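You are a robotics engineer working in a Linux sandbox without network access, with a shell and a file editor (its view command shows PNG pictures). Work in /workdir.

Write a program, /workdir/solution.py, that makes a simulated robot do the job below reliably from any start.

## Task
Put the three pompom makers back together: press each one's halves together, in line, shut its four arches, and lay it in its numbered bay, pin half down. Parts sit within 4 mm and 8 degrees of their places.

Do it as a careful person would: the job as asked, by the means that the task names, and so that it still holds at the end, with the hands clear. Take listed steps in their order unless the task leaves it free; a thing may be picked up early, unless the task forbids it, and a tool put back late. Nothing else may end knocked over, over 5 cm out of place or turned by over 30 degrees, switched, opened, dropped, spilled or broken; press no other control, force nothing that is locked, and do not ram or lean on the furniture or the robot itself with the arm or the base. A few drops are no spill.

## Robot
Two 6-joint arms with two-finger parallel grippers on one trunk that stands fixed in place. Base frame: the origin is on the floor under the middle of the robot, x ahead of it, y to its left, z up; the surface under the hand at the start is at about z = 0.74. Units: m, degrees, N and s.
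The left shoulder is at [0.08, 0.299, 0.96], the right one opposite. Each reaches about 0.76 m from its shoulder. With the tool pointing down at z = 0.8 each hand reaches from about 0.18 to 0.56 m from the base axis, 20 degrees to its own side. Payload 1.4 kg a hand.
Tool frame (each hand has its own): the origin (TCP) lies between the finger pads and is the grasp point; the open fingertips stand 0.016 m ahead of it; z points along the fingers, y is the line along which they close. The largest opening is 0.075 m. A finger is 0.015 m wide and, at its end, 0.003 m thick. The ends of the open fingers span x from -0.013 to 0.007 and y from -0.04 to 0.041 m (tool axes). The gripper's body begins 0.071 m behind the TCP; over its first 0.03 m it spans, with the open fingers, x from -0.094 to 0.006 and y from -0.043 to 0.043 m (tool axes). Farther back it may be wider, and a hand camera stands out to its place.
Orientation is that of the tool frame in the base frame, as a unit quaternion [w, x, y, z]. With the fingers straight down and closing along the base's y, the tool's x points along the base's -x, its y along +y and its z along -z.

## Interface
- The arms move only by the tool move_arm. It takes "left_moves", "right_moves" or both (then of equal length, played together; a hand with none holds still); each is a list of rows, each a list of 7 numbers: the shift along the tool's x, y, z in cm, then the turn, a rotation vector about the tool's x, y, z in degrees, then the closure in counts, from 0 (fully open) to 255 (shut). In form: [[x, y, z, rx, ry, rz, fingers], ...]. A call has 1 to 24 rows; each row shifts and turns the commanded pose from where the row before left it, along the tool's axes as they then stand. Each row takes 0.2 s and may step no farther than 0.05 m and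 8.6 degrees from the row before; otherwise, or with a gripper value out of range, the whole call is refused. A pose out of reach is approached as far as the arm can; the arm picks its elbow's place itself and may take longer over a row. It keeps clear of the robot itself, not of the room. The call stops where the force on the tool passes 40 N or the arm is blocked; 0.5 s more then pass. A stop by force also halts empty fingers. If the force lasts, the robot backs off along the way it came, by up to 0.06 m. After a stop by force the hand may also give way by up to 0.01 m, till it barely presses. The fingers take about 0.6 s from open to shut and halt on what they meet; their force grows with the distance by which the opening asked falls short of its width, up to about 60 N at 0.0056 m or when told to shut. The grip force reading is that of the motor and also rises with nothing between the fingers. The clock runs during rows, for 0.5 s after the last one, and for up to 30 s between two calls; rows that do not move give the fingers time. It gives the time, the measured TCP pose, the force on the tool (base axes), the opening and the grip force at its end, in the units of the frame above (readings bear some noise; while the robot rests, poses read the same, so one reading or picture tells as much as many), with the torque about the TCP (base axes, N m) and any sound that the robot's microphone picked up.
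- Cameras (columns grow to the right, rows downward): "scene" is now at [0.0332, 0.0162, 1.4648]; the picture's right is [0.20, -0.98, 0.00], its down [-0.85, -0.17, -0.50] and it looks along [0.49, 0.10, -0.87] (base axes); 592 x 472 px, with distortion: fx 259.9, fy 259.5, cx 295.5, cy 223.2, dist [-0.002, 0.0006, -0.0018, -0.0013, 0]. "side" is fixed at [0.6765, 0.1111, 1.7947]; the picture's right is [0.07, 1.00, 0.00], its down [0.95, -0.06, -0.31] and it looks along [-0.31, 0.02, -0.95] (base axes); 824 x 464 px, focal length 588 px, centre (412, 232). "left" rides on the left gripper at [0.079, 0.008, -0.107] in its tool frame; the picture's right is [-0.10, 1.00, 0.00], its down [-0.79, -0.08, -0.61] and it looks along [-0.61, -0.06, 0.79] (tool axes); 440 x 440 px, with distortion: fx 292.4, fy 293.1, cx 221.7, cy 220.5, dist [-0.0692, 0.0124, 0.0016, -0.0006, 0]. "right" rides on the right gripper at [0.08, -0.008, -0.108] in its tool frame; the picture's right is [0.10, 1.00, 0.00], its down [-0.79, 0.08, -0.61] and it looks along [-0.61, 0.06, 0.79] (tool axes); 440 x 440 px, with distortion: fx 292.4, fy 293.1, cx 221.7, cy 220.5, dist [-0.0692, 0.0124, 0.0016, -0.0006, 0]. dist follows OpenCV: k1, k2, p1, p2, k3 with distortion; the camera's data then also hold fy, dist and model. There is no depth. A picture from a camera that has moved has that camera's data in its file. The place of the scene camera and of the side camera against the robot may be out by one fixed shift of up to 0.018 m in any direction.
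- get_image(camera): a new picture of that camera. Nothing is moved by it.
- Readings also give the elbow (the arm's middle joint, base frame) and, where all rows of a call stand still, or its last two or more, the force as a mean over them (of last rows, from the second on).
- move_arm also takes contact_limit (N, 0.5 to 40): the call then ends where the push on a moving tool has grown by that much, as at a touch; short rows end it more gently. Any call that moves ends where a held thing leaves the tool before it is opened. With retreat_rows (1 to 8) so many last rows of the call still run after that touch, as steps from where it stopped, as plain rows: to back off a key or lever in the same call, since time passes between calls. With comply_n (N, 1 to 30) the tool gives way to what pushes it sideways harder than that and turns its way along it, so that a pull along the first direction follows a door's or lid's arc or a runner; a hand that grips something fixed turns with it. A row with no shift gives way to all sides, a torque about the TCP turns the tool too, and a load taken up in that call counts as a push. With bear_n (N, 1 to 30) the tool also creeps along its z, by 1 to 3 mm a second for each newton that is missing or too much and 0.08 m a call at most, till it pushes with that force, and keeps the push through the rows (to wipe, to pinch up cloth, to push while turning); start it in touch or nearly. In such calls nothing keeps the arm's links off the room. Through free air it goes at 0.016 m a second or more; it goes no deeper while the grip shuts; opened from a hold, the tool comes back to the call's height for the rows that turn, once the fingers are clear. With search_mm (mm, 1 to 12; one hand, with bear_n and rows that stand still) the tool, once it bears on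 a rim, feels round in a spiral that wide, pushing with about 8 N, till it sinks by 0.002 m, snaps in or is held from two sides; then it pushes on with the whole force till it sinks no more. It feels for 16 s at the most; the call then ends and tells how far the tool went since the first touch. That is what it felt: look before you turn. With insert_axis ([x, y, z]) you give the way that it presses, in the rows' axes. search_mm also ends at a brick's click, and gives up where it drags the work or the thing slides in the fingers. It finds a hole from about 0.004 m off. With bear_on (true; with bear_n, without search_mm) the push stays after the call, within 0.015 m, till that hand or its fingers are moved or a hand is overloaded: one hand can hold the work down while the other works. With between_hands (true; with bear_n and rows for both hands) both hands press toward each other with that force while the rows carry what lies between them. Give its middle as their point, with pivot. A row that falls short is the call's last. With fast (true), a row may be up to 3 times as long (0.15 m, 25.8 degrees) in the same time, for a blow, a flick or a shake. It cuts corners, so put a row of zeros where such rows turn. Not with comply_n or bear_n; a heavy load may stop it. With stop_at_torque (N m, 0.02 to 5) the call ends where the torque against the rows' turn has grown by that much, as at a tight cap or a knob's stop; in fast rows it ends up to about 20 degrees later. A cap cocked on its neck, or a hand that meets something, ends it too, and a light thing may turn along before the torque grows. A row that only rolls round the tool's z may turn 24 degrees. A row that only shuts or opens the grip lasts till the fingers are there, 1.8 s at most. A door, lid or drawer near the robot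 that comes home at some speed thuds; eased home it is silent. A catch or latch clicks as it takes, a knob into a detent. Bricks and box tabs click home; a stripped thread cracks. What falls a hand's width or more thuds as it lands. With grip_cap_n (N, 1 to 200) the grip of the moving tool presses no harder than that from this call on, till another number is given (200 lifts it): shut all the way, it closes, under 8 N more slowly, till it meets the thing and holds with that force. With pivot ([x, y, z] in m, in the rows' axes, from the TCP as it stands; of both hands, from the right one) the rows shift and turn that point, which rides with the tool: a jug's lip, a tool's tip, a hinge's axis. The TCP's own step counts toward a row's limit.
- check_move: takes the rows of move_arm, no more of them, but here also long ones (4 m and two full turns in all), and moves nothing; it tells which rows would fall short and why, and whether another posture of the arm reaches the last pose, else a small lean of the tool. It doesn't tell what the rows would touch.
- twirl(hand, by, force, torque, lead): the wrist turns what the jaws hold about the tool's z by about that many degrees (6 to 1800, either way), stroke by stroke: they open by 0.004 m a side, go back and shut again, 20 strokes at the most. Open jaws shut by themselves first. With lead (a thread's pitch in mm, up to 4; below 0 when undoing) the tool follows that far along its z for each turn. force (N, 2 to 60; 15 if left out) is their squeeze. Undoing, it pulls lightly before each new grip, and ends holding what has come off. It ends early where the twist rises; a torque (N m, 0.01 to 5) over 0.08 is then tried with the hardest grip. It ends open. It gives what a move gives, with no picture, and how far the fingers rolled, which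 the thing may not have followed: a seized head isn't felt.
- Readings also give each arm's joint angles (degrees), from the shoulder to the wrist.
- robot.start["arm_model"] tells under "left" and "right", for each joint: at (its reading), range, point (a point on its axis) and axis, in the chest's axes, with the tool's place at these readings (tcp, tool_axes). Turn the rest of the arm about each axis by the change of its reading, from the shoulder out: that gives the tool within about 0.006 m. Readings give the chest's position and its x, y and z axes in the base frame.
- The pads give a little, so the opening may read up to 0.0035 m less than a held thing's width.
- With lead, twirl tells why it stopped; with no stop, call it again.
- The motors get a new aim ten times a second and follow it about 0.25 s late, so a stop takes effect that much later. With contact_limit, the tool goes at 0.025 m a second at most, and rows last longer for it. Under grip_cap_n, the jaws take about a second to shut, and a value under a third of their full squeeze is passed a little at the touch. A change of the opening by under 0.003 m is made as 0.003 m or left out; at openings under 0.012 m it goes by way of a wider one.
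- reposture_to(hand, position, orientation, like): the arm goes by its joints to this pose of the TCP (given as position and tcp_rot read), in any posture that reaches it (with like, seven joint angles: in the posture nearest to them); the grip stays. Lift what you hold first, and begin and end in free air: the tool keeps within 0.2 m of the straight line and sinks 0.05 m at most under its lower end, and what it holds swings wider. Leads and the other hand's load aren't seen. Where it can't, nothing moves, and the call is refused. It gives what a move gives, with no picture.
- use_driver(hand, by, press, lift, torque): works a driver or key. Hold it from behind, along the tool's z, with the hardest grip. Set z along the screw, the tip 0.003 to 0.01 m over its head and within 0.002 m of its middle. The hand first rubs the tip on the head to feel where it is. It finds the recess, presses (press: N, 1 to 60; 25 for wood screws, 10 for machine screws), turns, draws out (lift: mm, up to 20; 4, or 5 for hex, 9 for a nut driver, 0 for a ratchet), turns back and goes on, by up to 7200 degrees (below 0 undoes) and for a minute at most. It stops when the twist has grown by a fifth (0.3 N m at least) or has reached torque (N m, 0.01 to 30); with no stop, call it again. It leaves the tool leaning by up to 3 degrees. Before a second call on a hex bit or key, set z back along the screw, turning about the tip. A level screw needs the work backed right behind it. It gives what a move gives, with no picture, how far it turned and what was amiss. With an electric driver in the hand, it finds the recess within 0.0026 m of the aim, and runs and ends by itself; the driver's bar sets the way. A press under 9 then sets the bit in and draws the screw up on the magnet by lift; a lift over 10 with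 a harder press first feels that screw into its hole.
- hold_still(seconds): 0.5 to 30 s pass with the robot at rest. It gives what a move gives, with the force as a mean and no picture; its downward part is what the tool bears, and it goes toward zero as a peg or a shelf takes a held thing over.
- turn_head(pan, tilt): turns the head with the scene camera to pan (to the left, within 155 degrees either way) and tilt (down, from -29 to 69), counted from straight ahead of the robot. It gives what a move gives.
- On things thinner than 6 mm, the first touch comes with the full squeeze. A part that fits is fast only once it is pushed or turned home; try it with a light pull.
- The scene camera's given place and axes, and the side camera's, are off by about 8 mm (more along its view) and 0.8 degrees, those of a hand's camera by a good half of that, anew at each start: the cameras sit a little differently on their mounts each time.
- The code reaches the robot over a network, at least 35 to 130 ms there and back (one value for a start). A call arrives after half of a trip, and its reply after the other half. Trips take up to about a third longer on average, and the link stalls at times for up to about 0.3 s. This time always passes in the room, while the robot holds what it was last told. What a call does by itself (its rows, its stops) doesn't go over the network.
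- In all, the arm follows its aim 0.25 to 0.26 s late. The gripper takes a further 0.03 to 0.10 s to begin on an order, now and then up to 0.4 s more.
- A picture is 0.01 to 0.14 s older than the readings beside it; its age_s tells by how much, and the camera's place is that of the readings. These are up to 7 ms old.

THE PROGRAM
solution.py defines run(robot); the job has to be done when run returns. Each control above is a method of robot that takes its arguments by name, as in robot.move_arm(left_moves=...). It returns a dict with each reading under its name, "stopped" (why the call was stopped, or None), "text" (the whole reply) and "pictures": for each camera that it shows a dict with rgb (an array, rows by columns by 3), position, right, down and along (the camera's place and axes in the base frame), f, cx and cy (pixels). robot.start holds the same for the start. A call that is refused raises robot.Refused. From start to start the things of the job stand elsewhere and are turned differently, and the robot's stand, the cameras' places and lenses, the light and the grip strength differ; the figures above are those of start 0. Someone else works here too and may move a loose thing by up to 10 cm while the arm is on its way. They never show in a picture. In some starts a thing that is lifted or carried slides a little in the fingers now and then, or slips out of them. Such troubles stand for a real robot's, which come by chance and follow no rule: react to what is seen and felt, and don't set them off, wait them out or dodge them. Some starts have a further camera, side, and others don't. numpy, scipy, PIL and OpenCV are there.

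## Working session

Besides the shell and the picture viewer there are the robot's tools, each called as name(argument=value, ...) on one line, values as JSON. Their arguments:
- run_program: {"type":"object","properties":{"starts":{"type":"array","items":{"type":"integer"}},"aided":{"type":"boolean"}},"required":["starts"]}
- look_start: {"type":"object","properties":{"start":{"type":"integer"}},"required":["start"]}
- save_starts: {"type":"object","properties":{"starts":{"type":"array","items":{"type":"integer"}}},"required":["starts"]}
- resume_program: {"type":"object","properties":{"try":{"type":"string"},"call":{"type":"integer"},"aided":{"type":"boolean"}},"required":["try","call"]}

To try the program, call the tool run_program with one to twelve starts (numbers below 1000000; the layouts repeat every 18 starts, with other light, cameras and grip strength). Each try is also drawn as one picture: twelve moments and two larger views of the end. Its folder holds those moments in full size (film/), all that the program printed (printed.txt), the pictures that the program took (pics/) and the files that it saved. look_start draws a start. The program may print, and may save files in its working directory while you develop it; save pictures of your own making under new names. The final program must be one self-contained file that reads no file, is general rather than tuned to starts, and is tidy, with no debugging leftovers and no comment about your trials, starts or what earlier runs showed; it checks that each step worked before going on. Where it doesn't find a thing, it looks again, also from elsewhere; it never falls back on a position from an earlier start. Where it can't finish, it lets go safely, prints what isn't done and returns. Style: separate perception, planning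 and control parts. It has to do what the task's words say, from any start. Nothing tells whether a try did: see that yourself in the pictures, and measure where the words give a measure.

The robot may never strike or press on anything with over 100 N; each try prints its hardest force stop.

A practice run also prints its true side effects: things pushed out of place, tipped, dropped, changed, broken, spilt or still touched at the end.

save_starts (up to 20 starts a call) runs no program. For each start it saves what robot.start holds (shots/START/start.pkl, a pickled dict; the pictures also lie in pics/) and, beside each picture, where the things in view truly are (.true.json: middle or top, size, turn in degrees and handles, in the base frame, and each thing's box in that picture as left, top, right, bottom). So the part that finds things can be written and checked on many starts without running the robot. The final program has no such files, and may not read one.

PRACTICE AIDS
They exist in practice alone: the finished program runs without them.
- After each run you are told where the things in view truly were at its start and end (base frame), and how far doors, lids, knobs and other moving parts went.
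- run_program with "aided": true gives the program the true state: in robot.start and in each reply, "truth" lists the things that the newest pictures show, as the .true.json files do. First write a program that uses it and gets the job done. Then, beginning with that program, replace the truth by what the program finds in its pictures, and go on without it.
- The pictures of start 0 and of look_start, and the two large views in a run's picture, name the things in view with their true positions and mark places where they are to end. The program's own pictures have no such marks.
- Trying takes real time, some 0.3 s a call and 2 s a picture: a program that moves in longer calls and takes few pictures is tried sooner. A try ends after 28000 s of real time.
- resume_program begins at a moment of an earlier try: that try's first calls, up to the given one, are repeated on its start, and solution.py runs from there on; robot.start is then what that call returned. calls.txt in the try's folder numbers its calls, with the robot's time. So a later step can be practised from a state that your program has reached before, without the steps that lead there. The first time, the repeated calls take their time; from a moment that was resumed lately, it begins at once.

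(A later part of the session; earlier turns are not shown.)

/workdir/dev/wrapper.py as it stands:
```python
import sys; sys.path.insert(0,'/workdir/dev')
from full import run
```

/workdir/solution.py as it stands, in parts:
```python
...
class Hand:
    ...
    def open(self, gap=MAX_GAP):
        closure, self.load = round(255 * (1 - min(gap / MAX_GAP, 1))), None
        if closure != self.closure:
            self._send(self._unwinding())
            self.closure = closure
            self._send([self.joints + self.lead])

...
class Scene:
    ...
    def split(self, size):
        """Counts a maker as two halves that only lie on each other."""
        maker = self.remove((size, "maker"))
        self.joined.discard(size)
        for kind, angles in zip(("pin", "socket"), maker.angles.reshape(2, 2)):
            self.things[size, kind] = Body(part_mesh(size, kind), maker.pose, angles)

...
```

View /workdir/tmp/sheet.png

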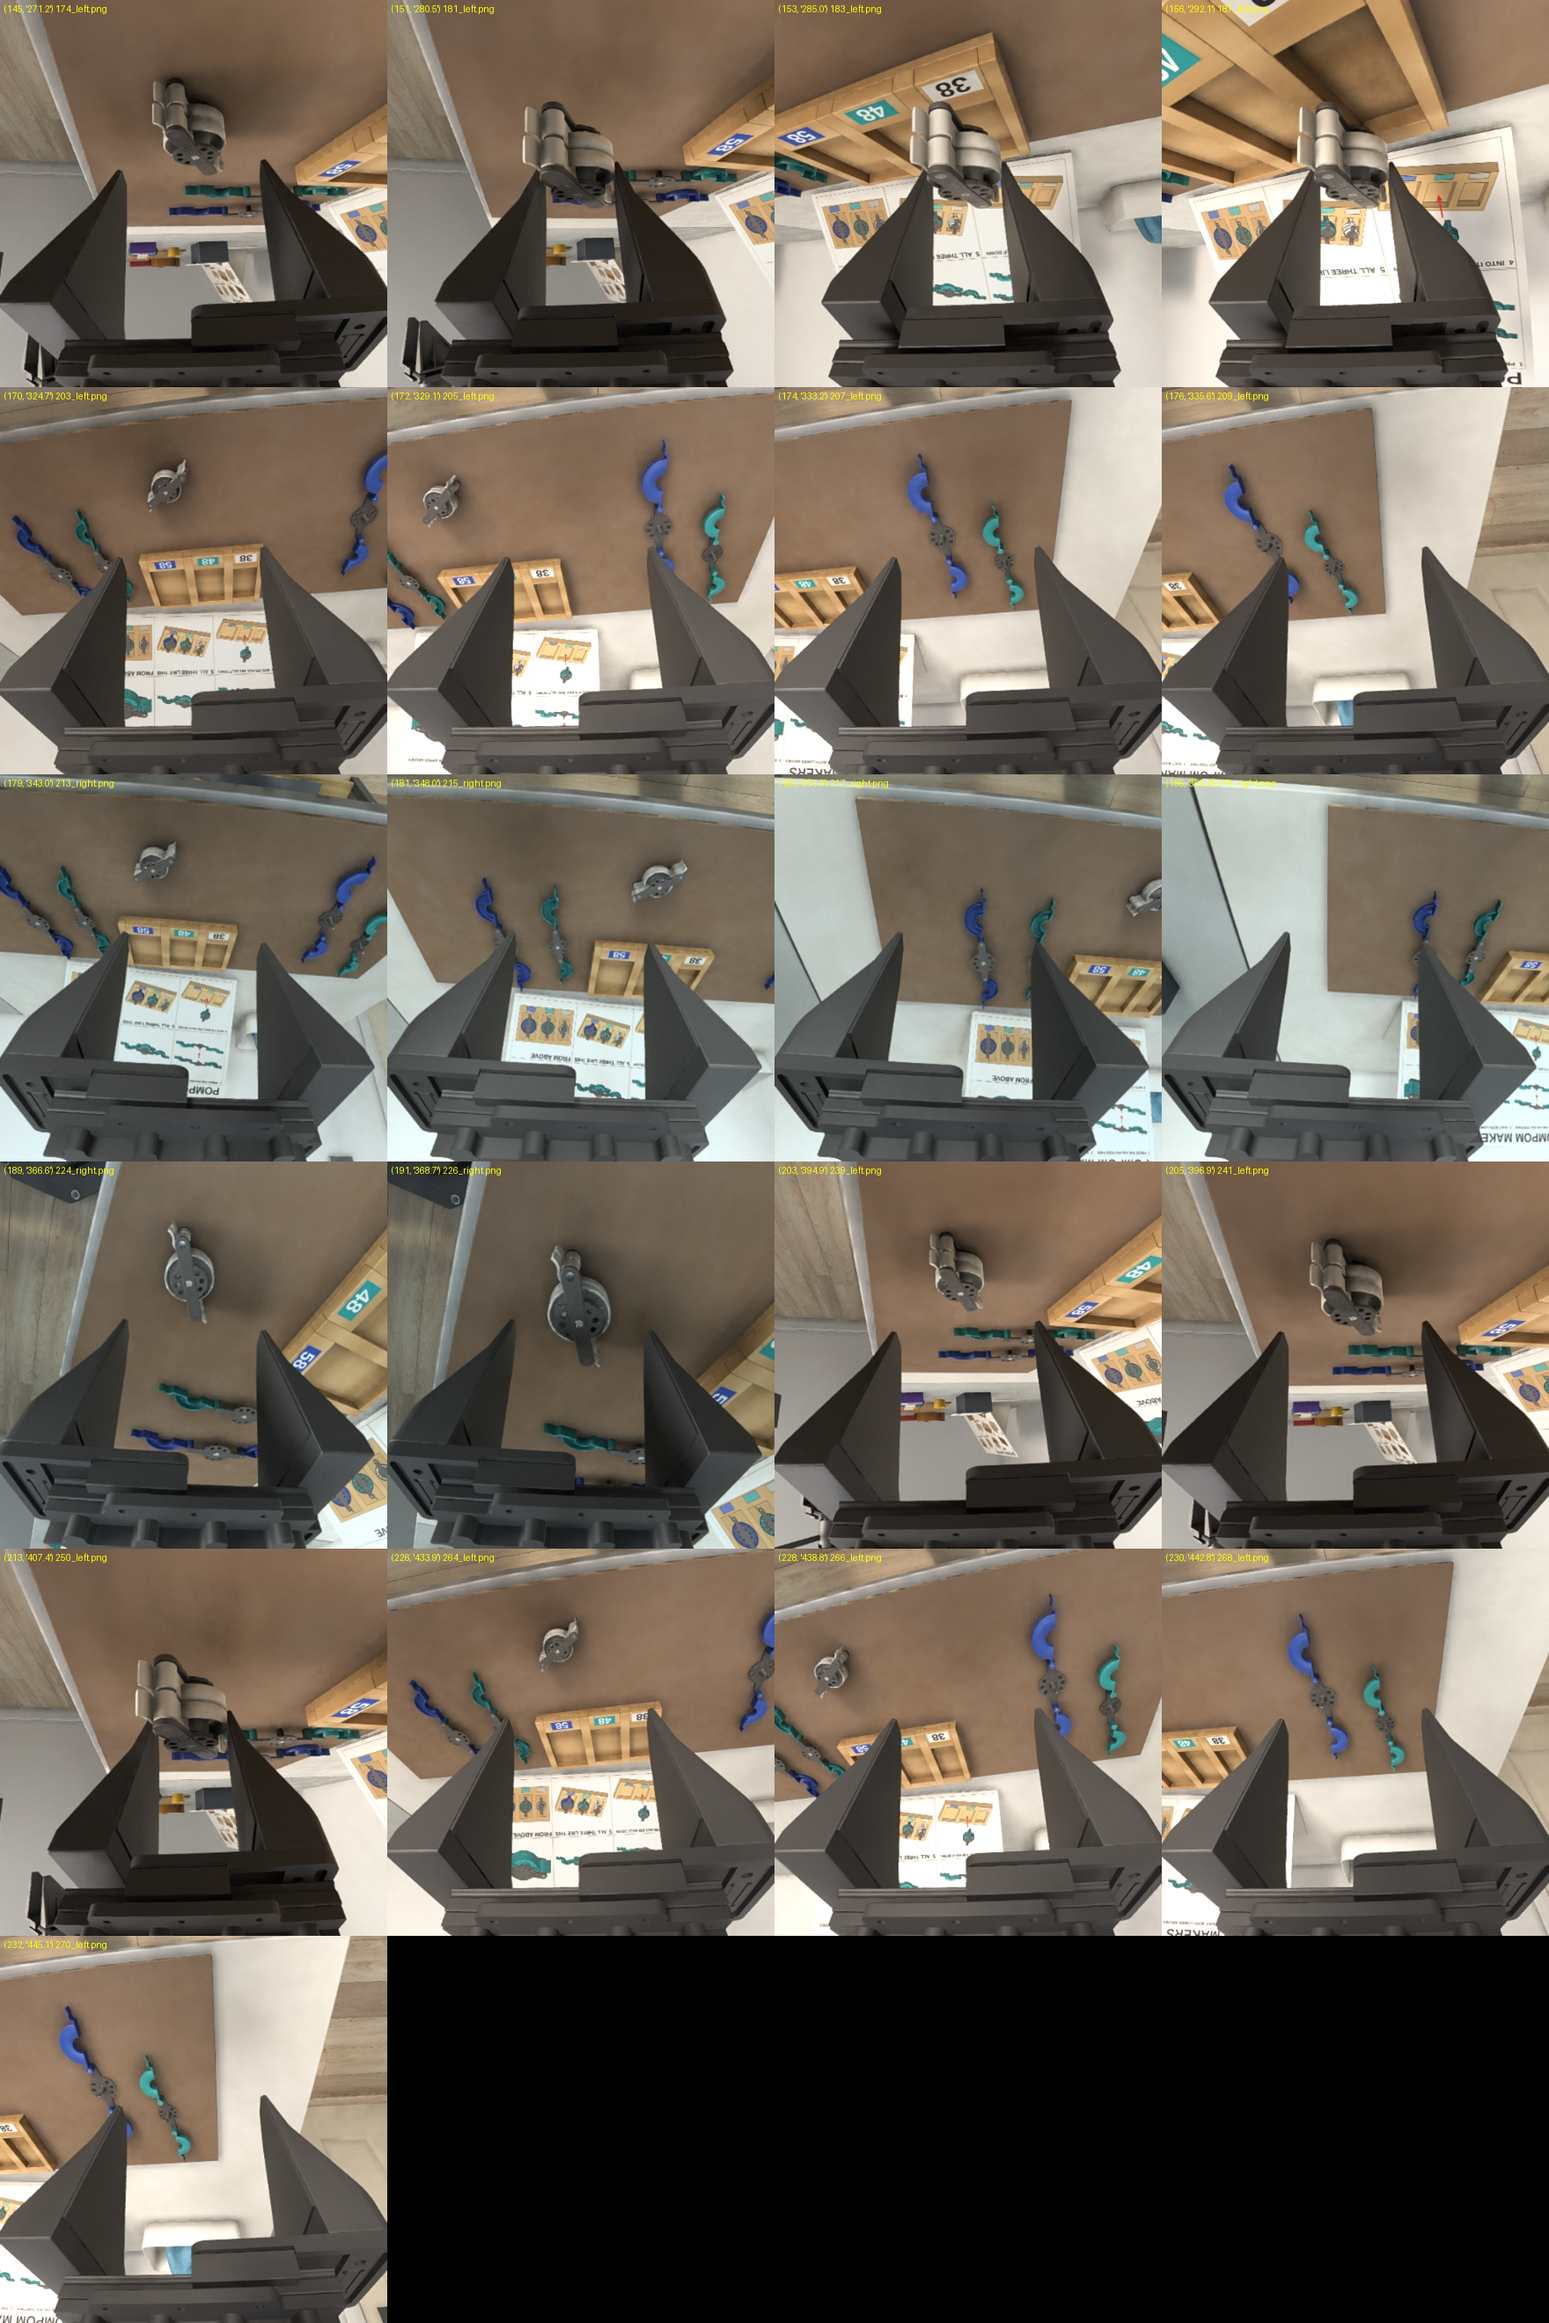

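```bash
cd /workdir; grep -n "def convincing" -A22 solution.py | cut -c1-170; grep -n "^class Fit" -A25 solution.py; grep -n "_BY_SHADE =\|_BY_COLOUR =" solution.py; grep -n "def fit_bodies" -A95 solution.py | cut -c1-170
```

```text
930:def convincing(fit, name, tracked=False):
931-    """Whether a fit can be trusted; less will do for a thing that was only just measured."""
932-    return fit.agreement > (0.4 if name == HOLDER else 0.5 if tracked else 0.62)
933-
934-
935-def sight(top, name, guess, holder=None, **limits):
936-    """A sighting of the named thing close to a guess, on the board or in a holder, or None; in doubt, a second view is asked."""
937-    sightings = []
938-    for view in top.best_views(guess)[:2]:
939-        try:
940-            schedules = [NEAR_BY_SHADE, NEAR_BY_COLOUR] + [WIDE_BY_COLOUR] * (name == HOLDER)
941-            fit, = best_fits(view, [guess], [freedom(guess, **limits)], schedules, [holder] if holder else [], 0.86)
942-            evidence = name != HOLDER and ColourEvidence(view, name[0], top.known)
943-            fit = evidence.corrected(fit) if evidence and not holder else fit
944-        except Setback:
945-            continue
946-        risen = abs(fit.body.change_from(guess)[2])
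947-        astray = risen > 1.2 * limits["rise"] + 2 * MM or top.off_limits[top.cells(fit.body.pose[:3, 3])]
948-        shows = not evidence or (evidence.hides_wood if holder else evidence.bears_out)(fit)
949-        if convincing(fit, name) and shows and not astray:
950-            sightings.append(Sighting(name, view, fit))
951-        if sightings and fit.agreement > 0.8 or fit.agreement < 0.5:
952-            break
638:class Fit:
639-    body: Body
640-    covariance: np.ndarray
641-    agreement: float
642-
643-
644-def freedom(body, slide=0.015, rise=0.015, tilt=0.08, spin=0.08, swing=0.2):
645-    """How far a body and its arches may be from a guess."""
646-    return np.r_[slide, slide, rise, tilt, tilt, spin, [swing] * len(body.angles)]
647-
648-
649-def fit_bodies(view, guesses, still=(), stages=WIDE_BY_SHADE, freedoms=None):
650-    """Moves the guessed bodies, as far as their freedoms allow, till their rendering matches the view."""
651-    freedoms = freedoms or [freedom(body) for body in guesses]
652-    stiffness, ends = np.concatenate(freedoms) ** -2.0, np.cumsum([len(f) for f in freedoms])
653-    bodies = list(guesses)
654-    for scale, iterations, shade in stages:
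655-        patch = Patch(view, bodies, scale, shade)
656-        for _ in range(iterations):
657-            drawn = Rendering(patch, bodies + list(still) + view.fingers)
658-            slopes, flow = drawn.sensitivity(len(bodies))
659-            residual = (patch.image - drawn.image) @ OPPONENT.T
660-            if scale == 1:
661-                residual -= 0.8 * blur(residual, 4)
662-            counted = drawn.telling() if scale == 1 else patch.usable
663-            active = np.flatnonzero(blur(drawn.zone(drawn.owner < len(bodies)), 1.3) * counted > 0.02)
--
1959:class Fitting:
1960-    """How a part goes home: lined up at some height within some play along x and y,
1961-    and sent a little beyond its seat; it may stay this short of it."""
1962-    hover: float
1963-    play: tuple
1964-    beyond: float
1965-    short: float
1966-
1967-
1968-PIN_FIT = Fitting(13 * MM, (0.8 * MM, 0.8 * MM), 2 * MM, 6 * MM)
1969-BAY_FIT = Fitting(20 * MM, (1.4 * MM, 0.9 * MM), 5 * MM, 2.4 * MM)
1970-
1971-
1972-class Job:
1973-    def __init__(self, robot):
1974-        self.robot = robot
1975-        self.hands = left, right = [Hand(robot, side) for side in SIDES]
1976-        left.partner, right.partner = right, left
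1977-        self.scene, self.swept, self.seated = Scene(self.hands), set(), set()
1978-        self.things = self.scene.things
1979-        self.begun = dict.fromkeys(SIZES, 0)
1980-        self.setbacks_in_a_row, self.chance = 0, np.random.default_rng(0)
1981-
1982-    def whim(self, count):
1983-        return self.chance.random(count) * np.clip(0.5 * (self.setbacks_in_a_row - 1), 0, 3)
1984-
388:NEAR_BY_COLOUR = ((3, 6, False), (2, 4, False), (1, 10, True))
389:WIDE_BY_COLOUR = ((6, 6, False),) + NEAR_BY_COLOUR
390:FAR_BY_COLOUR = ((10, 6, False),) + WIDE_BY_COLOUR
391:NEAR_BY_SHADE = ((3, 4, True), (2, 3, True), (1, 10, True))
392:CLOSE_BY_SHADE, CLOSEST_BY_SHADE = NEAR_BY_SHADE[1:], ((1, 12, True),)
393:WIDE_BY_SHADE = ((6, 6, True), (3, 6, True), (2, 4, True), (1, 10, True))
649:def fit_bodies(view, guesses, still=(), stages=WIDE_BY_SHADE, freedoms=None):
650-    """Moves the guessed bodies, as far as their freedoms allow, till their rendering matches the view."""
651-    freedoms = freedoms or [freedom(body) for body in guesses]
652-    stiffness, ends = np.concatenate(freedoms) ** -2.0, np.cumsum([len(f) for f in freedoms])
653-    bodies = list(guesses)
654-    for scale, iterations, shade in stages:
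655-        patch = Patch(view, bodies, scale, shade)
656-        for _ in range(iterations):
657-            drawn = Rendering(patch, bodies + list(still) + view.fingers)
658-            slopes, flow = drawn.sensitivity(len(bodies))
659-            residual = (patch.image - drawn.image) @ OPPONENT.T
660-            if scale == 1:
661-                residual -= 0.8 * blur(residual, 4)
662-            counted = drawn.telling() if scale == 1 else patch.usable
663-            active = np.flatnonzero(blur(drawn.zone(drawn.owner < len(bodies)), 1.3) * counted > 0.02)
664-            if len(active) < 20:
665-                raise Setback("the thing is hidden")
666-            gain = 1 / (blur(np.maximum(patch.image, drawn.image).mean(2), 2).ravel()[active] + 40)
667-            misfit = ((residual.reshape(-1, 3)[active] * gain[:, None]) ** 2).sum(1)
668-            noise = np.percentile(misfit, 75) + 1e-6
669-            doubt = 1 + misfit / (noise * (6 if scale == 1 else 20))
670-            weight = gain * np.sqrt(patch.usable.ravel()[active] / doubt / (10 * noise))
671-            rows = np.float64(slopes[active] * weight[:, None, None]).transpose(1, 0, 2).reshape(len(stiffness), -1)
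672-            strayed = np.concatenate([body.change_from(guess) for body, guess in zip(bodies, guesses)])
673-            covariance = np.linalg.inv(rows @ rows.T + np.diag(stiffness))
674-            step = 1.4 * covariance @ (rows @ (residual.reshape(-1, 3)[active] * weight[:, None]).ravel() - stiffness * strayed)
675-            bodies = [body.changed(change) for body, change in zip(bodies, np.split(step, ends))]
676-            moved = np.linalg.norm(np.einsum("fpa,p->fa", flow, step), axis=1)[drawn.owner < len(bodies)]
677-            if np.sqrt(np.mean(moved ** 2)) < (0.03 if scale == 1 else 0.06):
678-                break
679-    return [Fit(body, covariance[end - len(free):end, end - len(free):end], drawn.agreement(index))
680-            for index, (body, free, end) in enumerate(zip(bodies, freedoms, ends))]
681-
682-
683-def best_fits(view, guesses, freedoms, schedules, still=(), enough=0.75):
684-    """Tries one schedule of pixel sizes after another till the first body fits well."""
685-    tried = []
686-    for stages in schedules:
687-        tried.append(fit_bodies(view, guesses, still, stages, freedoms))
688-        *earlier, latest = (fits[0] for fits in tried)
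689-        if latest.agreement > enough or any(np.abs(latest.body.change_from(fit.body)).max() < 3e-3 for fit in earlier):
690-            break
691-    return max(tried, key=lambda fits: fits[0].agreement)
692-
693-
694-# =============================================================================================
695-# Perception: finding things by their colour and outline
696-# =============================================================================================
697-
698-CELL = 2 * MM
699-YAW_STEP = 5 * DEG
700-SEARCHED_BEYOND = np.array([0.015, 0.125])      # the board's long edges and its ends
701-ARCH_COLOUR = {38: "white", 48: "teal", 58: "blue"}
702-
703-
704-def colours_in(view):
705-    """How far each pixel has each colour; off the board, on the bright table, white tells nothing."""
706-    green, blue, light = np.moveaxis(view.traits, 2, 0)
707-    colours = {"blue": ramp(blue, 0.35, 0.7), "wood": ramp(blue, -0.05, -0.14)}
708-    colours["teal"] = ramp(green, 0.4, 0.75) * (1 - colours["blue"])
709-    dull = 1 - colours["blue"] - colours["teal"]
710-    paleness = green + blue + 0.2 * light.clip(0)
711-    plain, table = ramp(paleness, 0.1, 0.3) * dull * view.board, dull * (1 - view.board)
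712-    return colours | {"white": plain * ramp(light, -0.05, 0.3), "brown": ramp(paleness, 0.12, 0.05) * view.board,
713-                      "grey": plain * ramp(light, 0.3, 0.05) + table * ramp(light, 0.5, 0.2), "plain": plain, "table": table}
714-
715-
716-def rectangle(x, y, half_x, half_y):
717-    return np.array([[[x - half_x, y - half_y], [x + half_x, y - half_y], [x + half_x, y + half_y], [x - half_x, y + half_y]]])
718-
719-
720-def stencil(outlines, yaw, reach):
721-    """The area of these flat polygons, turned by yaw, on a grid of cells around their origin."""
722-    cells = int(reach / CELL)
723-    mask = np.zeros((2 * cells + 1, 2 * cells + 1), np.uint8)
724-    for outline in (outlines @ rotation((0, 0, yaw))[:2, :2].T / CELL + cells)[..., ::-1]:
725-        cv2.fillConvexPoly(mask, np.int32(outline * 16), 1, shift=4)
726-    return mask
727-
728-
729-def contrast_kernel(mask):
730-    """Mean inside the mask's edge less the mean in a band around it."""
731-    away, within = (cv2.distanceTransform(area, cv2.DIST_L2, 3) for area in (1 - mask, mask))
732-    inside, band = (within > 0) & (within < 12), (away > 1.5) & (away < 6)
733-    return np.float32(inside / inside.sum() - band / band.sum())
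734-
735-
736-def response(evidence, kernel):
737-    return cv2.filter2D(evidence, -1, kernel, borderType=cv2.BORDER_CONSTANT)
738-
739-
740-def peaks(score, count):
741-    score = score.copy()
742-    for _ in range(count):
743-        cell = np.unravel_index(np.argmax(score), score.shape)
744-        yield float(score[cell]), cell
```

```bash
cd /workdir; cat dev/full.py; ls runs/056_start1088 | head -30; grep -n "see_load\|see_over" runs/056_start1088/log.txt | head -8 | cut -c1-260
```

```text
"""Runs the job with a log, overlays and (when aided) comparisons with the truth."""
from dv import *
import traceback, functools, sys
G={}
def log(*a):
    r=G['robot']; print(f"#{r.n} t={r.last.get('clock',0):.0f}",*a,file=G['log'],flush=True)
def short(name): return 'H' if name==HOLDER else f'{name[1][0]}{name[0]}'
def true_pose(name):
    tr=G['robot'].truth
    try:
        if name==HOLDER: t=tr['maker holder']; return np.r_[t['centre'][:2],BOARD_TOP],t['yaw']+90,t['tilt']
        kind='pin' if name[1]=='maker' else name[1]; c,y=true_half(tr,name[0],kind); return c,y,tr[f'{kind} half{name[0]}']['tilt']
    except KeyError: return None
def err(name,p):
    t=true_pose(name)
    return '' if t is None else f"err {(p[:3,3]-t[0])*1e3} {(yaw_of(p)/DEG-t[1]+90)%180-90:.0f} tt{t[2]}"
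def angles(size):
    try: return [G['robot'].truth[f'{COL[size]} {w} {lv} arch']['now'] for lv in ('lower','upper') for w in ('first','second')]
    except KeyError: return ''
def rel(size):
    try: return true_rel(G['robot'].truth,size)
    except KeyError: return ''
def true_bay(size):
    a,h=true_pose((size,'pin')),true_pose(HOLDER)
    if a is None or h is None: return ''
    return f"bay {(apply(inverse(level(*h[0],h[1]*DEG)),a[0])-(*BAY_PLACE[size],BAY_FLOOR+HALF_HEIGHT))*1e3} {(a[1]-h[1]+90)%180-90:.0f} tt{a[2]}"
def lm(s,name):
    c=s.calibration; L=c.landmarks.get(name); rs=[r for r in c.records if r.landmark is L]
    if not rs: return '--'
    r=rs[-1]; m=r.whitening@difference(L.pose,r.arm.camera(r.joints)@r.in_camera)
    return f'lm{len(rs)} chi {np.linalg.norm(m[:3]):.1f}/{np.linalg.norm(m[3:]):.1f}'
RECORDS=[]
_see=Calibration.see_lying
def see(self,arm,joints,name,in_camera,fit,height):
    _see(self,arm,joints,name,in_camera,fit,height)
    RECORDS.append(dict(n=G['robot'].n,arm=self.arms.index(arm),joints=joints,name=name,in_camera=in_camera,cov=fit.covariance,agreement=fit.agreement,height=height,landmark=id(self.landmarks[name]),keep=self.landmarks[name],truth=true_pose(name),tips=list(self.tips.values())))
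Calibration.see_lying=see
FITS=[]
_fit=pom.fit_bodies
def fit_logged(view,guesses,*a,**k):
    fits=_fit(view,guesses,*a,**k); FITS.append((view,guesses,fits)); return fits
pom.fit_bodies=fit_logged
def fits_text(entries): return ' ; '.join(' '.join(f"{f.agreement:.2f}{fd(difference(g.pose,f.body.pose))}" for g,f in zip(gs,fs)) for _,gs,fs in entries)
def draw(entries,tag=''):
    if entries:
        v,_,fs=max(entries,key=lambda e:e[2][0].agreement); cam=v.camera; v.camera=v.cam0
        try: overlay(v,[f.body for f in fs],f"o{G['robot'].n:03d}{tag}.jpg")
        finally: v.camera=cam
_hv=HandView.__init__
def hv(self,hand,pic): _hv(self,hand,pic); self.cam0=self.camera
HandView.__init__=hv
def after(cls,name):
    def deco(report):
        f=getattr(cls,name)
        @functools.wraps(f)
        def g(self,*a,**k):
            n=len(FITS); t=time.time(); out=None; ok=False; r=G['robot']; n0=r.n
            case=dumps((self,a,k)) if cls is Scene and name!='see_board' and G.get('save') else None
            try: out=f(self,*a,**k); ok=True; return out
            finally:
                if case: pickle.dump(dict(name=name,case=case,picture=r.picture if r.n>n0 else None,truth=r.truth),open(f'c{r.n:03d}_{name}.pkl','wb'))
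                try: report(self,out,FITS[n:],('' if ok else 'FAILED ')+f'({time.time()-t:.1f}s)',*a,**k)
                except Exception: log('report error',name,traceback.format_exc())
                if cls is Scene: FITS.clear()
        setattr(cls,name,g)
    return deco
@after(Scene,'locate')
def _(s,out,fits,st,hand,name,reach=0,swing=0):
    draw(fits); b=s.things.get(name); log(' locate',hand.side[0],short(name),st,fits_text(fits),'->',fmt(b.pose),(b.angles/DEG).round(),lm(s,name),err(name,b.pose))
@after(Scene,'see_load')
def _(s,out,fits,st,hand,*o):
    draw(fits); log(' load',hand.side[0],hand.load and short(hand.load.name),st,fits_text(fits),f'gap {hand.gap*1e3:.1f}',hand.load and err(hand.load.name,hand.carried.pose))
@after(Scene,'still_lies')
def _(s,out,fits,st,hand,name): draw(fits); log(' lies',out,st,fits_text(fits),rel(name[0]))
@after(Scene,'see_over')
def _(s,out,fits,st,hand,base):
    draw(fits[:1]); size=hand.load.name[0]; b=s.things[base].pose if out is None else out; b=b if base!=HOLDER else bay_pose(b,size)
    log(' over',st,[[round(f.agreement,2) for f in e[2]] for e in fits],'rel',fd(difference(b,hand.carried.pose)),'true',rel(size) if base!=HOLDER else true_bay(size))
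@after(Scene,'see_fingers')
def _(s,out,fits,st,hand): log(' fingers',hand.side[0],fits_text(fits))
@after(Scene,'see_board')
def _(s,out,fits,st,pic): log(' board',s.board is not None and fmt(s.board),G['robot'].truth.get('work board',{}).get('centre'))
@after(Scene,'search_holder')
def _(s,out,fits,st,view):
    draw(fits); log(' holder',out,st,fits_text(fits),HOLDER in s.things and (fmt(s.things[HOLDER].pose),err(HOLDER,s.things[HOLDER].pose)),lm(s,HOLDER))
@after(Scene,'search_parts')
def _(s,out,fits,st,views):
    log('SURVEY',st,len(fits),'fits',[round(f[2][0].agreement,2) for f in fits])
    for n,b in s.things.items(): log('   ',short(n),fmt(b.pose),(b.angles/DEG).round(),lm(s,n),err(n,b.pose))
    ims=[]
    for i,v in enumerate(views):
        if s.things: overlay(v,list(s.things.values()),'_t.jpg'); ims.append(cv2.resize(cv2.imread('_t.jpg'),(600,600),interpolation=cv2.INTER_AREA))
    if len(ims)==8: cv2.imwrite(f"s{G['robot'].n:03d}.jpg",np.vstack([np.hstack(ims[:4]),np.hstack(ims[4:])]))
    FITS.clear()
@after(Planner,'route')
def _(s,t,fits,st,name,goal,base=None):
    if t: log('ROUTE',short(name),st,t.hand.side,f'cost {t.cost:.1f} pitch {np.degrees(np.arccos(-t.grip[2,2]))*np.sign(-t.grip[2,0] if False else 1):.0f} head {heading_of(t.grip)/DEG:.0f}',t.final,fmt(s.things[name].pose),'->',fmt(t.path[-1]))
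@after(Planner,'bench')
def _(s,b,fits,st,size): log('BENCH',size,st,f'{b.cost:.1f}',b.place is not None and fmt(b.place),b.blockers)
@after(Hand,'shut')
def _(h,out,fits,st,force): log(' shut',h.side[0],f'gap {h.gap*1e3:.1f}')
@after(Hand,'bear_down')
def _(h,out,fits,st,force,*a): log(' bear',h.side[0],force,st,G['robot'].last[h.side+'_contact_force'],fmt(h.carried.pose) if h.load else fmt(h.pose),repr(h.heard))
@after(Job,'lower_onto')
def _(j,out,fits,st,hand,base,*a): log(' lowered',st,hand.load and fmt(hand.carried.pose),fmt(j.things[base].pose),G['robot'].last[hand.side+'_contact_force'],repr(hand.heard))
@after(Job,'join')
def _(j,out,fits,st,size): log('JOINED',size,st,rel(size))
@after(Job,'shut')
def _(j,out,fits,st,size): log('SHUT',size,st,angles(size))
@after(Job,'seat')
def _(j,out,fits,st,size):
    m=j.things.get((size,'maker')); log('SEATED',size,st,m and fd(bay_offset(j.things[HOLDER].pose,m,size)),true_bay(size),angles(size),rel(size))
_print=print
def job_print(*a):
    _print(f"#{G['robot'].n}",*a); log('!!!',*a)
    e=sys.exc_info()[1]
    if e is not None and not isinstance(e,Setback): log('Traceback',traceback.format_exc())
pom.print=job_print
_send=Hand._send
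def send(self,*a,**k):
    try: return _send(self,*a,**k)
    finally:
        if self.heard: log('   heard',self.heard)
Hand._send=send
_survey=Job.survey
def survey(self):
    r=G['robot']
    open(f'j{r.n:03d}.state','wb').write(dumps((r.n,self)))
    return _survey(self)
Job.survey=survey
def run(robot,state=None):
    G['robot']=robot=Rec(robot); G['log']=open('log.txt','w'); G['save']=True; t=time.time()
    try: (load_state(state,robot) if state else Job(robot)).run()
    except Exception: log(traceback.format_exc()); raise
    pickle.dump(RECORDS,open('records.pkl','wb'))
    print(f"cpu {time.process_time():.0f} s, {robot.n} calls, {time.time()-t:.0f} s real, clock {robot.last['clock']:.0f}, rss {__import__('resource').getrusage(0).ru_maxrss//1024} MB")
@after(Planner,'pinch')
def _(s,t,fits,st,name):
    if t: log('PINCH',short(name),st,t.hand.side,f'cost {t.cost:.1f} pitch {np.degrees(np.arccos(-t.grip[2,2])):.0f} head {heading_of(t.grip)/DEG:.0f}',fmt(s.things[name].pose))
_t.jpg
c002_see_fingers.pkl
c003_see_fingers.pkl
c008_search_holder.pkl
c010_search_holder.pkl
c016_search_holder.pkl
c018_search_holder.pkl
c022_search_parts.pkl
c025_locate.pkl
c027_locate.pkl
c037_see_load.pkl
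c039_see_load.pkl
c046_locate.pkl
c051_locate.pkl
c053_locate.pkl
c061_see_load.pkl
c063_locate.pkl
c065_see_over.pkl
c070_see_over.pkl
c074_see_over.pkl
c079_still_lies.pkl
c080_see_load.pkl
c088_locate.pkl
c091_locate.pkl
c095_locate.pkl
c119_locate.pkl
c122_locate.pkl
c124_locate.pkl
c133_locate.pkl
c135_locate.pkl
```

```bash
cd /workdir; grep -h " load . m38" runs/0[345]*/log.txt | awk '{print $6}' | grep -v FAILED | head -0; python - <<'E'
import re,glob
rows=[]
for f in glob.glob('runs/0[3-5]*/log.txt'):
    for l in open(f):
        m=re.match(r'#(\d+) t=\d+  load (\w) (\w+) (FAILED )?\([\d.]+s\) (.*) gap',l)
        if m:
            ag=[float(x) for x in re.findall(r'(?:^|; )(-?\d\.\d\d)',m[5])]
            if ag: rows.append((max(ag),m[3],m[2],f.split('/')[1],m[1],bool(m[4])))
rows.sort()
print(len(rows))
for r in rows[:30]: print(r)
import numpy as np
for k in sorted({r[1] for r in rows}): print(k,np.percentile([r[0] for r in rows if r[1]==k],[0,5,25,50,90]).round(2))
E
grep -n "def agreement" -B14 -A22 solution.py | cut -c1-170; grep -n "^class Rendering" -A62 solution.py | cut -c1-170
```

```text
834
(0.29, 'p38', 'l', '042_start174', '158', True)
(0.33, 'm48', 'r', '054_start1103', '620', True)
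(0.5, 'p38', 'l', '041_start174', '146', True)
(0.51, 'p38', 'l', '042_start174', '200', False)
(0.55, 'm38', 'l', '034_start162', '272', False)
(0.57, 'p38', 'l', '040_start167', '40', False)
(0.59, 'm48', 'r', '054_start1103', '664', False)
(0.59, 'p38', 'l', '041_start167', '101', False)
(0.6, 'p38', 'l', '041_start167', '40', False)
(0.6, 's38', 'r', '037_start156', '57', False)
(0.61, 'p38', 'l', '042_start167', '38', False)
(0.61, 's38', 'r', '038_start122', '61', False)
(0.62, 'm38', 'l', '038_start158', '180', False)
(0.62, 'p38', 'l', '042_start167', '100', False)
(0.63, 'm38', 'l', '038_start122', '148', False)
(0.63, 'm38', 'l', '046_start1041', '175', False)
(0.63, 's38', 'r', '040_start174', '61', False)
(0.63, 's38', 'r', '041_start174', '62', False)
(0.64, 'm38', 'l', '054_start1103', '184', False)
(0.64, 'm38', 'l', '054_start1103', '186', False)
(0.64, 'm58', 'r', '030_start149', '536', False)
(0.64, 's38', 'r', '040_start174', '63', False)
(0.64, 's38', 'r', '042_start174', '60', False)
(0.64, 's38', 'r', '046_start1020', '64', False)
(0.65, 'm38', 'l', '037_start159', '141', False)
(0.65, 'm38', 'l', '037_start159', '245', False)
(0.65, 'm38', 'l', '046_start1041', '286', False)
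(0.66, 'm38', 'r', '035_start107', '178', False)
(0.67, 'm38', 'l', '037_start157', '148', False)
(0.67, 'm38', 'l', '046_start1023', '139', False)
m38 [0.55 0.64 0.74 0.77 0.81]
m48 [0.33 0.7  0.75 0.77 0.83]
m58 [0.64 0.73 0.76 0.79 0.82]
p38 [0.29 0.62 0.88 0.9  0.91]
p48 [0.75 0.8  0.85 0.86 0.89]
p58 [0.67 0.8  0.85 0.86 0.88]
s38 [0.6  0.64 0.72 0.77 0.84]
s48 [0.69 0.71 0.74 0.76 0.78]
s58 [0.68 0.74 0.77 0.78 0.82]
607-        total = 0
608-        for axis, (down, right) in enumerate(((0, 1), (1, 0))):
609-            y, x = np.nonzero(self.ids[:2 * patch.height - down, :2 * patch.width - right] != self.ids[down:, right:])
610-            a, b, behind = self.ids[y, x], self.ids[y + down, x + right], self.background[y // 2, x // 2]
611-            step = np.where(a[:, None] > 0, self.colours[a], behind) - np.where(b[:, None] > 0, self.colours[b], behind)
612-            front = np.where(self.nearness[y, x] > self.nearness[y + down, x + right], a, b) - 1
613-            change = flow[front, :, axis, None] * (step @ OPPONENT.T)[:, None] / 4
614-            pixel = np.r_[y // 2 * patch.width + x // 2, (y + down) // 2 * patch.width + (x + right) // 2]
615-            spread = sparse.csr_matrix((np.ones(len(pixel), np.float32), (pixel, np.tile(np.arange(len(a)), 2))),
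616-                                       shape=(patch.width * patch.height, len(a)))
617-            total = total + spread @ change.reshape(len(a), flow.shape[1] * 3)
618-        total = blur(total.reshape(patch.height, patch.width, -1), patch.softness)
619-        return total.reshape(patch.width * patch.height, -1, 3), flow
620-
621:    def agreement(self, owner):
622-        """Share of the picture's fine structure around a body that the rendering explains."""
623-        near = (blur(self.zone(self.owner == owner), 1.5) > 0.08) & (blur(self.telling(), 1.5) > 0.9)
624-        images = blur(self.patch.image, 0.7), blur(self.image, 0.7)
625-        seen, drawn = (((image - blur(image, 2.5)) @ OPPONENT.T)[near] for image in images)
626-        return float((seen * drawn).sum() / np.sqrt((seen ** 2).sum() * (drawn ** 2).sum() + 1e-9)) * self.presence(owner)
627-
628-    def presence(self, owner):
629-        """0 for a part that has merely taken on the colours of the ground around it, 1 for one that stands out."""
630-        own = self.zone(self.owner == owner) > 0.5
631-        if not len(self.bodies[owner].angles) or not own.any():
632-            return float(own.any())
633-        contrast = (colour_traits(self.patch.image[own]) - colour_traits(self.background[own])) * (1, 1, 0.5)
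634-        return float(ramp(np.median(np.linalg.norm(contrast, axis=1)), 0.03, 0.1))
635-
636-
637-@dataclass
638-class Fit:
639-    body: Body
640-    covariance: np.ndarray
641-    agreement: float
642-
643-
534:class Rendering:
535-    """Bodies drawn into a patch at twice its resolution, in the colours that the patch shows there."""
536-
537-    def __init__(self, patch, bodies):
538-        self.patch, self.bodies = patch, bodies
539-        self._draw()
540-        self._paint()
541-
542-    def _draw(self):
543-        patch, view = self.patch, self.patch.view
544-        faces = np.concatenate([body.faces() for body in self.bodies])
545-        normals = np.cross(faces[:, 1] - faces[:, 0], faces[:, 2] - faces[:, 0])
546-        pixels, depth = view.project(faces)
547-        facing = np.flatnonzero(((normals * (faces[:, 0] - view.camera[:3, 3])).sum(1) < -1e-14) & (depth.min(1) > 0.02))
548-        samples = (pixels[facing] - patch.corner + 0.5) * 2 / patch.scale - 0.5
549-        ids, self.nearness = rasterise(samples, depth[facing], 2 * patch.width, 2 * patch.height)
550-        shown = np.bincount(ids.ravel() + 1, minlength=len(facing) + 1)[1:] > 0
551-        if shown.sum() < 10:
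552-            raise Setback("the thing is out of view")
553-        self.ids = np.r_[0, np.cumsum(shown)][ids + 1]
554-        shown = facing[shown]
555-        self.centres = faces[shown].mean(1)
556-        self.normals = normals[shown] / np.linalg.norm(normals[shown], axis=1)[:, None]
557-        self.owner = np.repeat(np.arange(len(self.bodies)), [len(body.mesh.faces) for body in self.bodies])[shown]
558-        self.material = np.concatenate([body.mesh.material for body in self.bodies])[shown]
559-        self.link = np.concatenate([body.mesh.link for body in self.bodies])[shown]
560-
561-    def _paint(self):
562-        """Faces of one material that lie near each other and face the same way share their colour."""
563-        patch, fine = self.patch, self.patch.scale == 1
564-        cover = blur(patch.shrink(np.float32(self.ids > 0)), patch.softness)
565-        bare = (cover < 0.04) * patch.usable
566-        self.background = sum(ground[..., None] * filled_in(patch.image, bare * (ground > 0.95), 2.0 if fine else 5.0)
567-                              for ground in patch.grounds)
568-        rows, columns = np.nonzero(self.ids)
569-        face, pixel = self.ids[rows, columns] - 1, rows // 2 * patch.width + columns // 2
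570-        gather = sparse.csr_matrix((patch.usable.ravel()[pixel] + np.float32(1e-4), (face, pixel)),
571-                                   shape=(len(self.centres), patch.width * patch.height))
572-        bend, reach = (0.3, 0.015) if fine else (0.8, 0.06)
573-        traits = np.float32(np.c_[self.normals / bend, (self.centres - self.centres.mean(0)) / reach])
574-        kinds = self.material + 16 * self.owner
575-        share = []
576-        for kind in np.unique(kinds):
577-            own = np.flatnonzero(kinds == kind)
578-            norm = (traits[own] ** 2).sum(1) / 2
579-            likeness = np.exp(traits[own] @ traits[own].T - norm[:, None] - norm) + 1e-4
580-            share.append((own, likeness / (likeness @ np.asarray(gather[own].sum(1)))))
581-        self.colours, residual = np.zeros((len(self.centres) + 1, 3), np.float32), patch.image
582-        for _ in range(3):
583-            sums = gather @ residual.reshape(-1, 3)
584-            for own, weights in share:
585-                self.colours[own + 1] = (self.colours[own + 1] + weights @ sums[own]).clip(0, 255)
586-            self.image = blur(patch.shrink(self.colours[self.ids]), patch.softness) + (1 - cover)[..., None] * self.background
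587-            residual = patch.image - self.image
588-
589-    def zone(self, chosen):
590-        """How far each usable pixel is covered by the chosen faces."""
591-        return self.patch.shrink(np.float32(np.r_[False, chosen][self.ids])) * self.patch.usable
592-
593-    def telling(self):
594-        """The usable pixels, less the labels' digits, which are not drawn."""
595-        return self.patch.usable * (blur(self.zone(self.material == DIGITS), 1.3) < 0.1)
596-
```

```bash
cd /workdir; cp dev/wrapper.py solution.py
```

```text
(no output)
```

run_program(starts=[1112,1113], aided=true)

```text
start 1112: the program ran to its end; ended at 1102 s after 602 calls; force stops 0; side effects: none; picture: runs/058_start1112/film.png
truly, at the start (base frame, m): pin half middle [0.452, 0.174, 0.762], turned -129.0 degrees; pin half middle [0.581, 0.377, 0.762], turned 11.0 degrees; pin half middle [0.521, 0.282, 0.762], turned 6.0 degrees; socket half middle [0.534, -0.423, 0.757], turned 93.0 degrees; socket half middle [0.571, -0.153, 0.757], turned -172.0 degrees; socket half middle [0.582, -0.245, 0.757], turned -169.0 degrees; white first upper arch middle [0.532, -0.368, 0.759], turned to 166.0 degrees (shut 0.0, open 180.0); white second upper arch middle [0.538, -0.477, 0.749], turned to 171.0 degrees (shut 0.0, open 180.0); blue first upper arch middle [0.508, -0.263, 0.754], turned to 170.0 degrees (shut 0.0, open 180.0); blue second lower arch middle [0.446, 0.271, 0.761], turned to 170.0 degrees (shut 0.0, open 180.0); teal second lower arch middle [0.517, 0.363, 0.76], turned to 169.0 degrees (shut 0.0, open 180.0); teal first upper arch middle [0.506, -0.163, 0.754], turned to 168.0 degrees (shut 0.0, open 180.0); white second lower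 arch middle [0.487, 0.217, 0.76], turned to 168.0 degrees (shut 0.0, open 180.0); pompom kit box middle [0.444, -0.759, 0.758], turned 3.0 degrees; white first lower arch middle [0.418, 0.131, 0.76], turned to 172.0 degrees (shut 0.0, open 180.0); blue first lower arch middle [0.596, 0.292, 0.761], turned to 168.0 degrees (shut 0.0, open 180.0)
truly, at the end (base frame, m): pin half middle [0.64, 0.09, 0.77], turned 0.0 degrees; pin half middle [0.641, 0.027, 0.77], turned 0.0 degrees; pin half middle [0.64, -0.044, 0.77], turned -2.0 degrees; socket half middle [0.64, 0.09, 0.782], turned -179.0 degrees; socket half middle [0.641, 0.027, 0.782], turned 180.0 degrees; socket half middle [0.64, -0.044, 0.782], turned 178.0 degrees; pompom kit box middle [0.444, -0.759, 0.758], turned 3.0 degrees
truly, parts that move: white first upper arch turns from 0 (shut) to 180 (open) degrees: 166 at the start, -0 to 166 on the way, 0 at the end; white second upper arch turns from 0 (shut) to 180 (open) degrees: 171 at the start, -0 to 171 on the way, 0 at the end; blue first upper arch turns from 0 (shut) to 180 (open) degrees: 170 at the start, -0 to 170 on the way, 0 at the end; blue second lower arch turns from 0 (shut) to 180 (open) degrees: 170 at the start, -0 to 170 on the way, -0 at the end; teal second lower arch turns from 0 (shut) to 180 (open) degrees: 169 at the start, -0 to 169 on the way, 0 at the end; teal first upper arch turns from 0 (shut) to 180 (open) degrees: 168 at the start, -0 to 168 on the way, 0 at the end; white second lower arch turns from 0 (shut) to 180 (open) degrees: 168 at the start, -0 to 168 on the way, 0 at the end; white first lower arch turns from 0 (shut) to 180 (open) degrees: 172 at the start, -0 to 172 on the way, 0 at the end
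#414 Looking again, because the 58 mm socket half is not where it was.
#602 The 38 mm maker lies shut in its bay.
#602 The 48 mm maker lies shut in its bay.
#602 The 58 mm maker lies shut in its bay.
cpu 229 s, 602 calls, 995 s real, clock 1102, rss 341 MB

start 1113: the program ran to its end; ended at 1026 s after 528 calls; force stops 0; side effects: none; picture: runs/058_start1113/film.png
truly, at the start (base frame, m): pin half middle [0.484, 0.021, 0.762], turned 95.0 degrees; pin half middle [0.557, 0.393, 0.762], turned 154.0 degrees; pin half middle [0.504, 0.277, 0.762], turned -162.0 degrees; socket half middle [0.54, -0.458, 0.757], turned 162.0 degrees; socket half middle [0.49, -0.221, 0.757], turned 16.0 degrees; socket half middle [0.521, -0.288, 0.757], turned 4.0 degrees; teal first lower arch middle [0.497, 0.42, 0.76], turned to 170.0 degrees (shut 0.0, open 180.0); white first upper arch middle [0.488, -0.44, 0.754], turned to 166.0 degrees (shut 0.0, open 180.0); blue second upper arch middle [0.446, -0.296, 0.754], turned to 169.0 degrees (shut 0.0, open 180.0); blue first lower arch middle [0.433, 0.251, 0.761], turned to 168.0 degrees (shut 0.0, open 180.0); teal second upper arch middle [0.428, -0.241, 0.754], turned to 170.0 degrees (shut 0.0, open 180.0); white second upper arch middle [0.593, -0.474, 0.754], turned to 171.0 degrees (shut 0.0, open 180.0); blue second lower arch middle [0.575, 0.304, 0.761], turned to 170.0 degrees (shut 0.0, open 180.0); teal second lower arch middle [0.616, 0.366, 0.76], turned to 169.0 degrees (shut 0.0, open 180.0); blue first upper arch middle [0.596, -0.28, 0.754], turned to 170.0 degrees (shut 0.0, open 180.0); teal first upper arch middle [0.553, -0.202, 0.754], turned to 168.0 degrees (shut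 0.0, open 180.0)
truly, at the end (base frame, m): pin half middle [0.641, 0.04, 0.77], turned -180.0 degrees; pin half middle [0.637, -0.021, 0.77], turned 179.0 degrees; pin half middle [0.639, -0.097, 0.77], turned -1.0 degrees; socket half middle [0.641, 0.04, 0.782], turned -178.0 degrees; socket half middle [0.637, -0.021, 0.782], turned -1.0 degrees; socket half middle [0.639, -0.097, 0.782], turned -1.0 degrees
truly, parts that move: teal first lower arch turns from 0 (shut) to 180 (open) degrees: 170 at the start, -0 to 170 on the way, 0 at the end; white first upper arch turns from 0 (shut) to 180 (open) degrees: 166 at the start, -0 to 166 on the way, 0 at the end; blue second upper arch turns from 0 (shut) to 180 (open) degrees: 169 at the start, -0 to 169 on the way, 0 at the end; blue first lower arch turns from 0 (shut) to 180 (open) degrees: 168 at the start, -0 to 168 on the way, 0 at the end; teal second upper arch turns from 0 (shut) to 180 (open) degrees: 170 at the start, -0 to 170.1 on the way, 0 at the end; white second upper arch turns from 0 (shut) to 180 (open) degrees: 171 at the start, -0 to 171.2 on the way, 0 at the end; blue second lower arch turns from 0 (shut) to 180 (open) degrees: 170 at the start, -0 to 170 on the way, 0 at the end; teal second lower arch turns from 0 (shut) to 180 (open) degrees: 169 at the start, 0 to 169 on the way, 0 at the end
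#528 The 38 mm maker lies shut in its bay.
#528 The 48 mm maker lies shut in its bay.
#528 The 58 mm maker lies shut in its bay.
cpu 204 s, 528 calls, 945 s real, clock 1026, rss 345 MB
```

```bash
cd /workdir; cp tmp/sol_057.py solution.py; grep -h -B7 '!!! Look' runs/058_start111[23]/log.txt | cut -c1-260
```

```text
#399 t=728  load l p58 (0.9s) 0.85[-0.2 -1.1 0.3 | 0.2 -0.2 -0.1] gap 8.2 err [-13.65  10.46   1.78] 1 tt0
#401 t=732  load l p58 (1.0s) 0.84[-0.2 0.1 0.0 | -0.2 0.0 0.1] gap 8.2 err [-8.13  6.95 -0.28] 1 tt0
#408 t=741  locate l p58 (1.0s) 0.90[2.1 0.2 2.7 | -0.5 0.7 0.2] -> (445.6,-15.4,17.1 yaw -69.9 tilt 0.6) [168. 170.] lm1 chi 1.6/0.0 err [-6.36  7.56  1.11] 1 tt0
#408 t=741 ROUTE s58 (0.0s) right cost 1.6 pitch 20 head 15 True (576.8,-237.7,-0.3 yaw 12.1 tilt 1.6) -> (445.6,-15.4,17.1 yaw -69.9 tilt 0.0)
#412 t=755  locate r s58 (1.0s) 0.88[1.7 1.0 -1.3 | 1.0 0.3 0.6] -> (578.3,-236.7,-1.1 yaw 12.7 tilt 0.6) [169. 169.] lm4 chi 1.2/0.6 err [-3.72  7.95 -1.08] 2 tt0
#414 t=757  locate r s58 FAILED (2.9s) 0.00[-12.9 38.1 10.1 | -8.9 -2.3 4.8] ; 0.00[4.7 8.6 -9.9 | 4.1 -5.2 0.8] ; 0.28[12.7 68.7 -14.9 | -1.7 -6.0 -6.5] -> (578.3,-236.7,-1.1 yaw 12.7 tilt 0.6) [169. 169.] -- err [-19.72 -73.39  -1.08] 2 tt0
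#414 t=757 JOINED 58 FAILED (12.7s) [ 146.   -140.33  -16.     82.  ]
#414 t=757 !!! Looking again, because the 58 mm socket half is not where it was.
```

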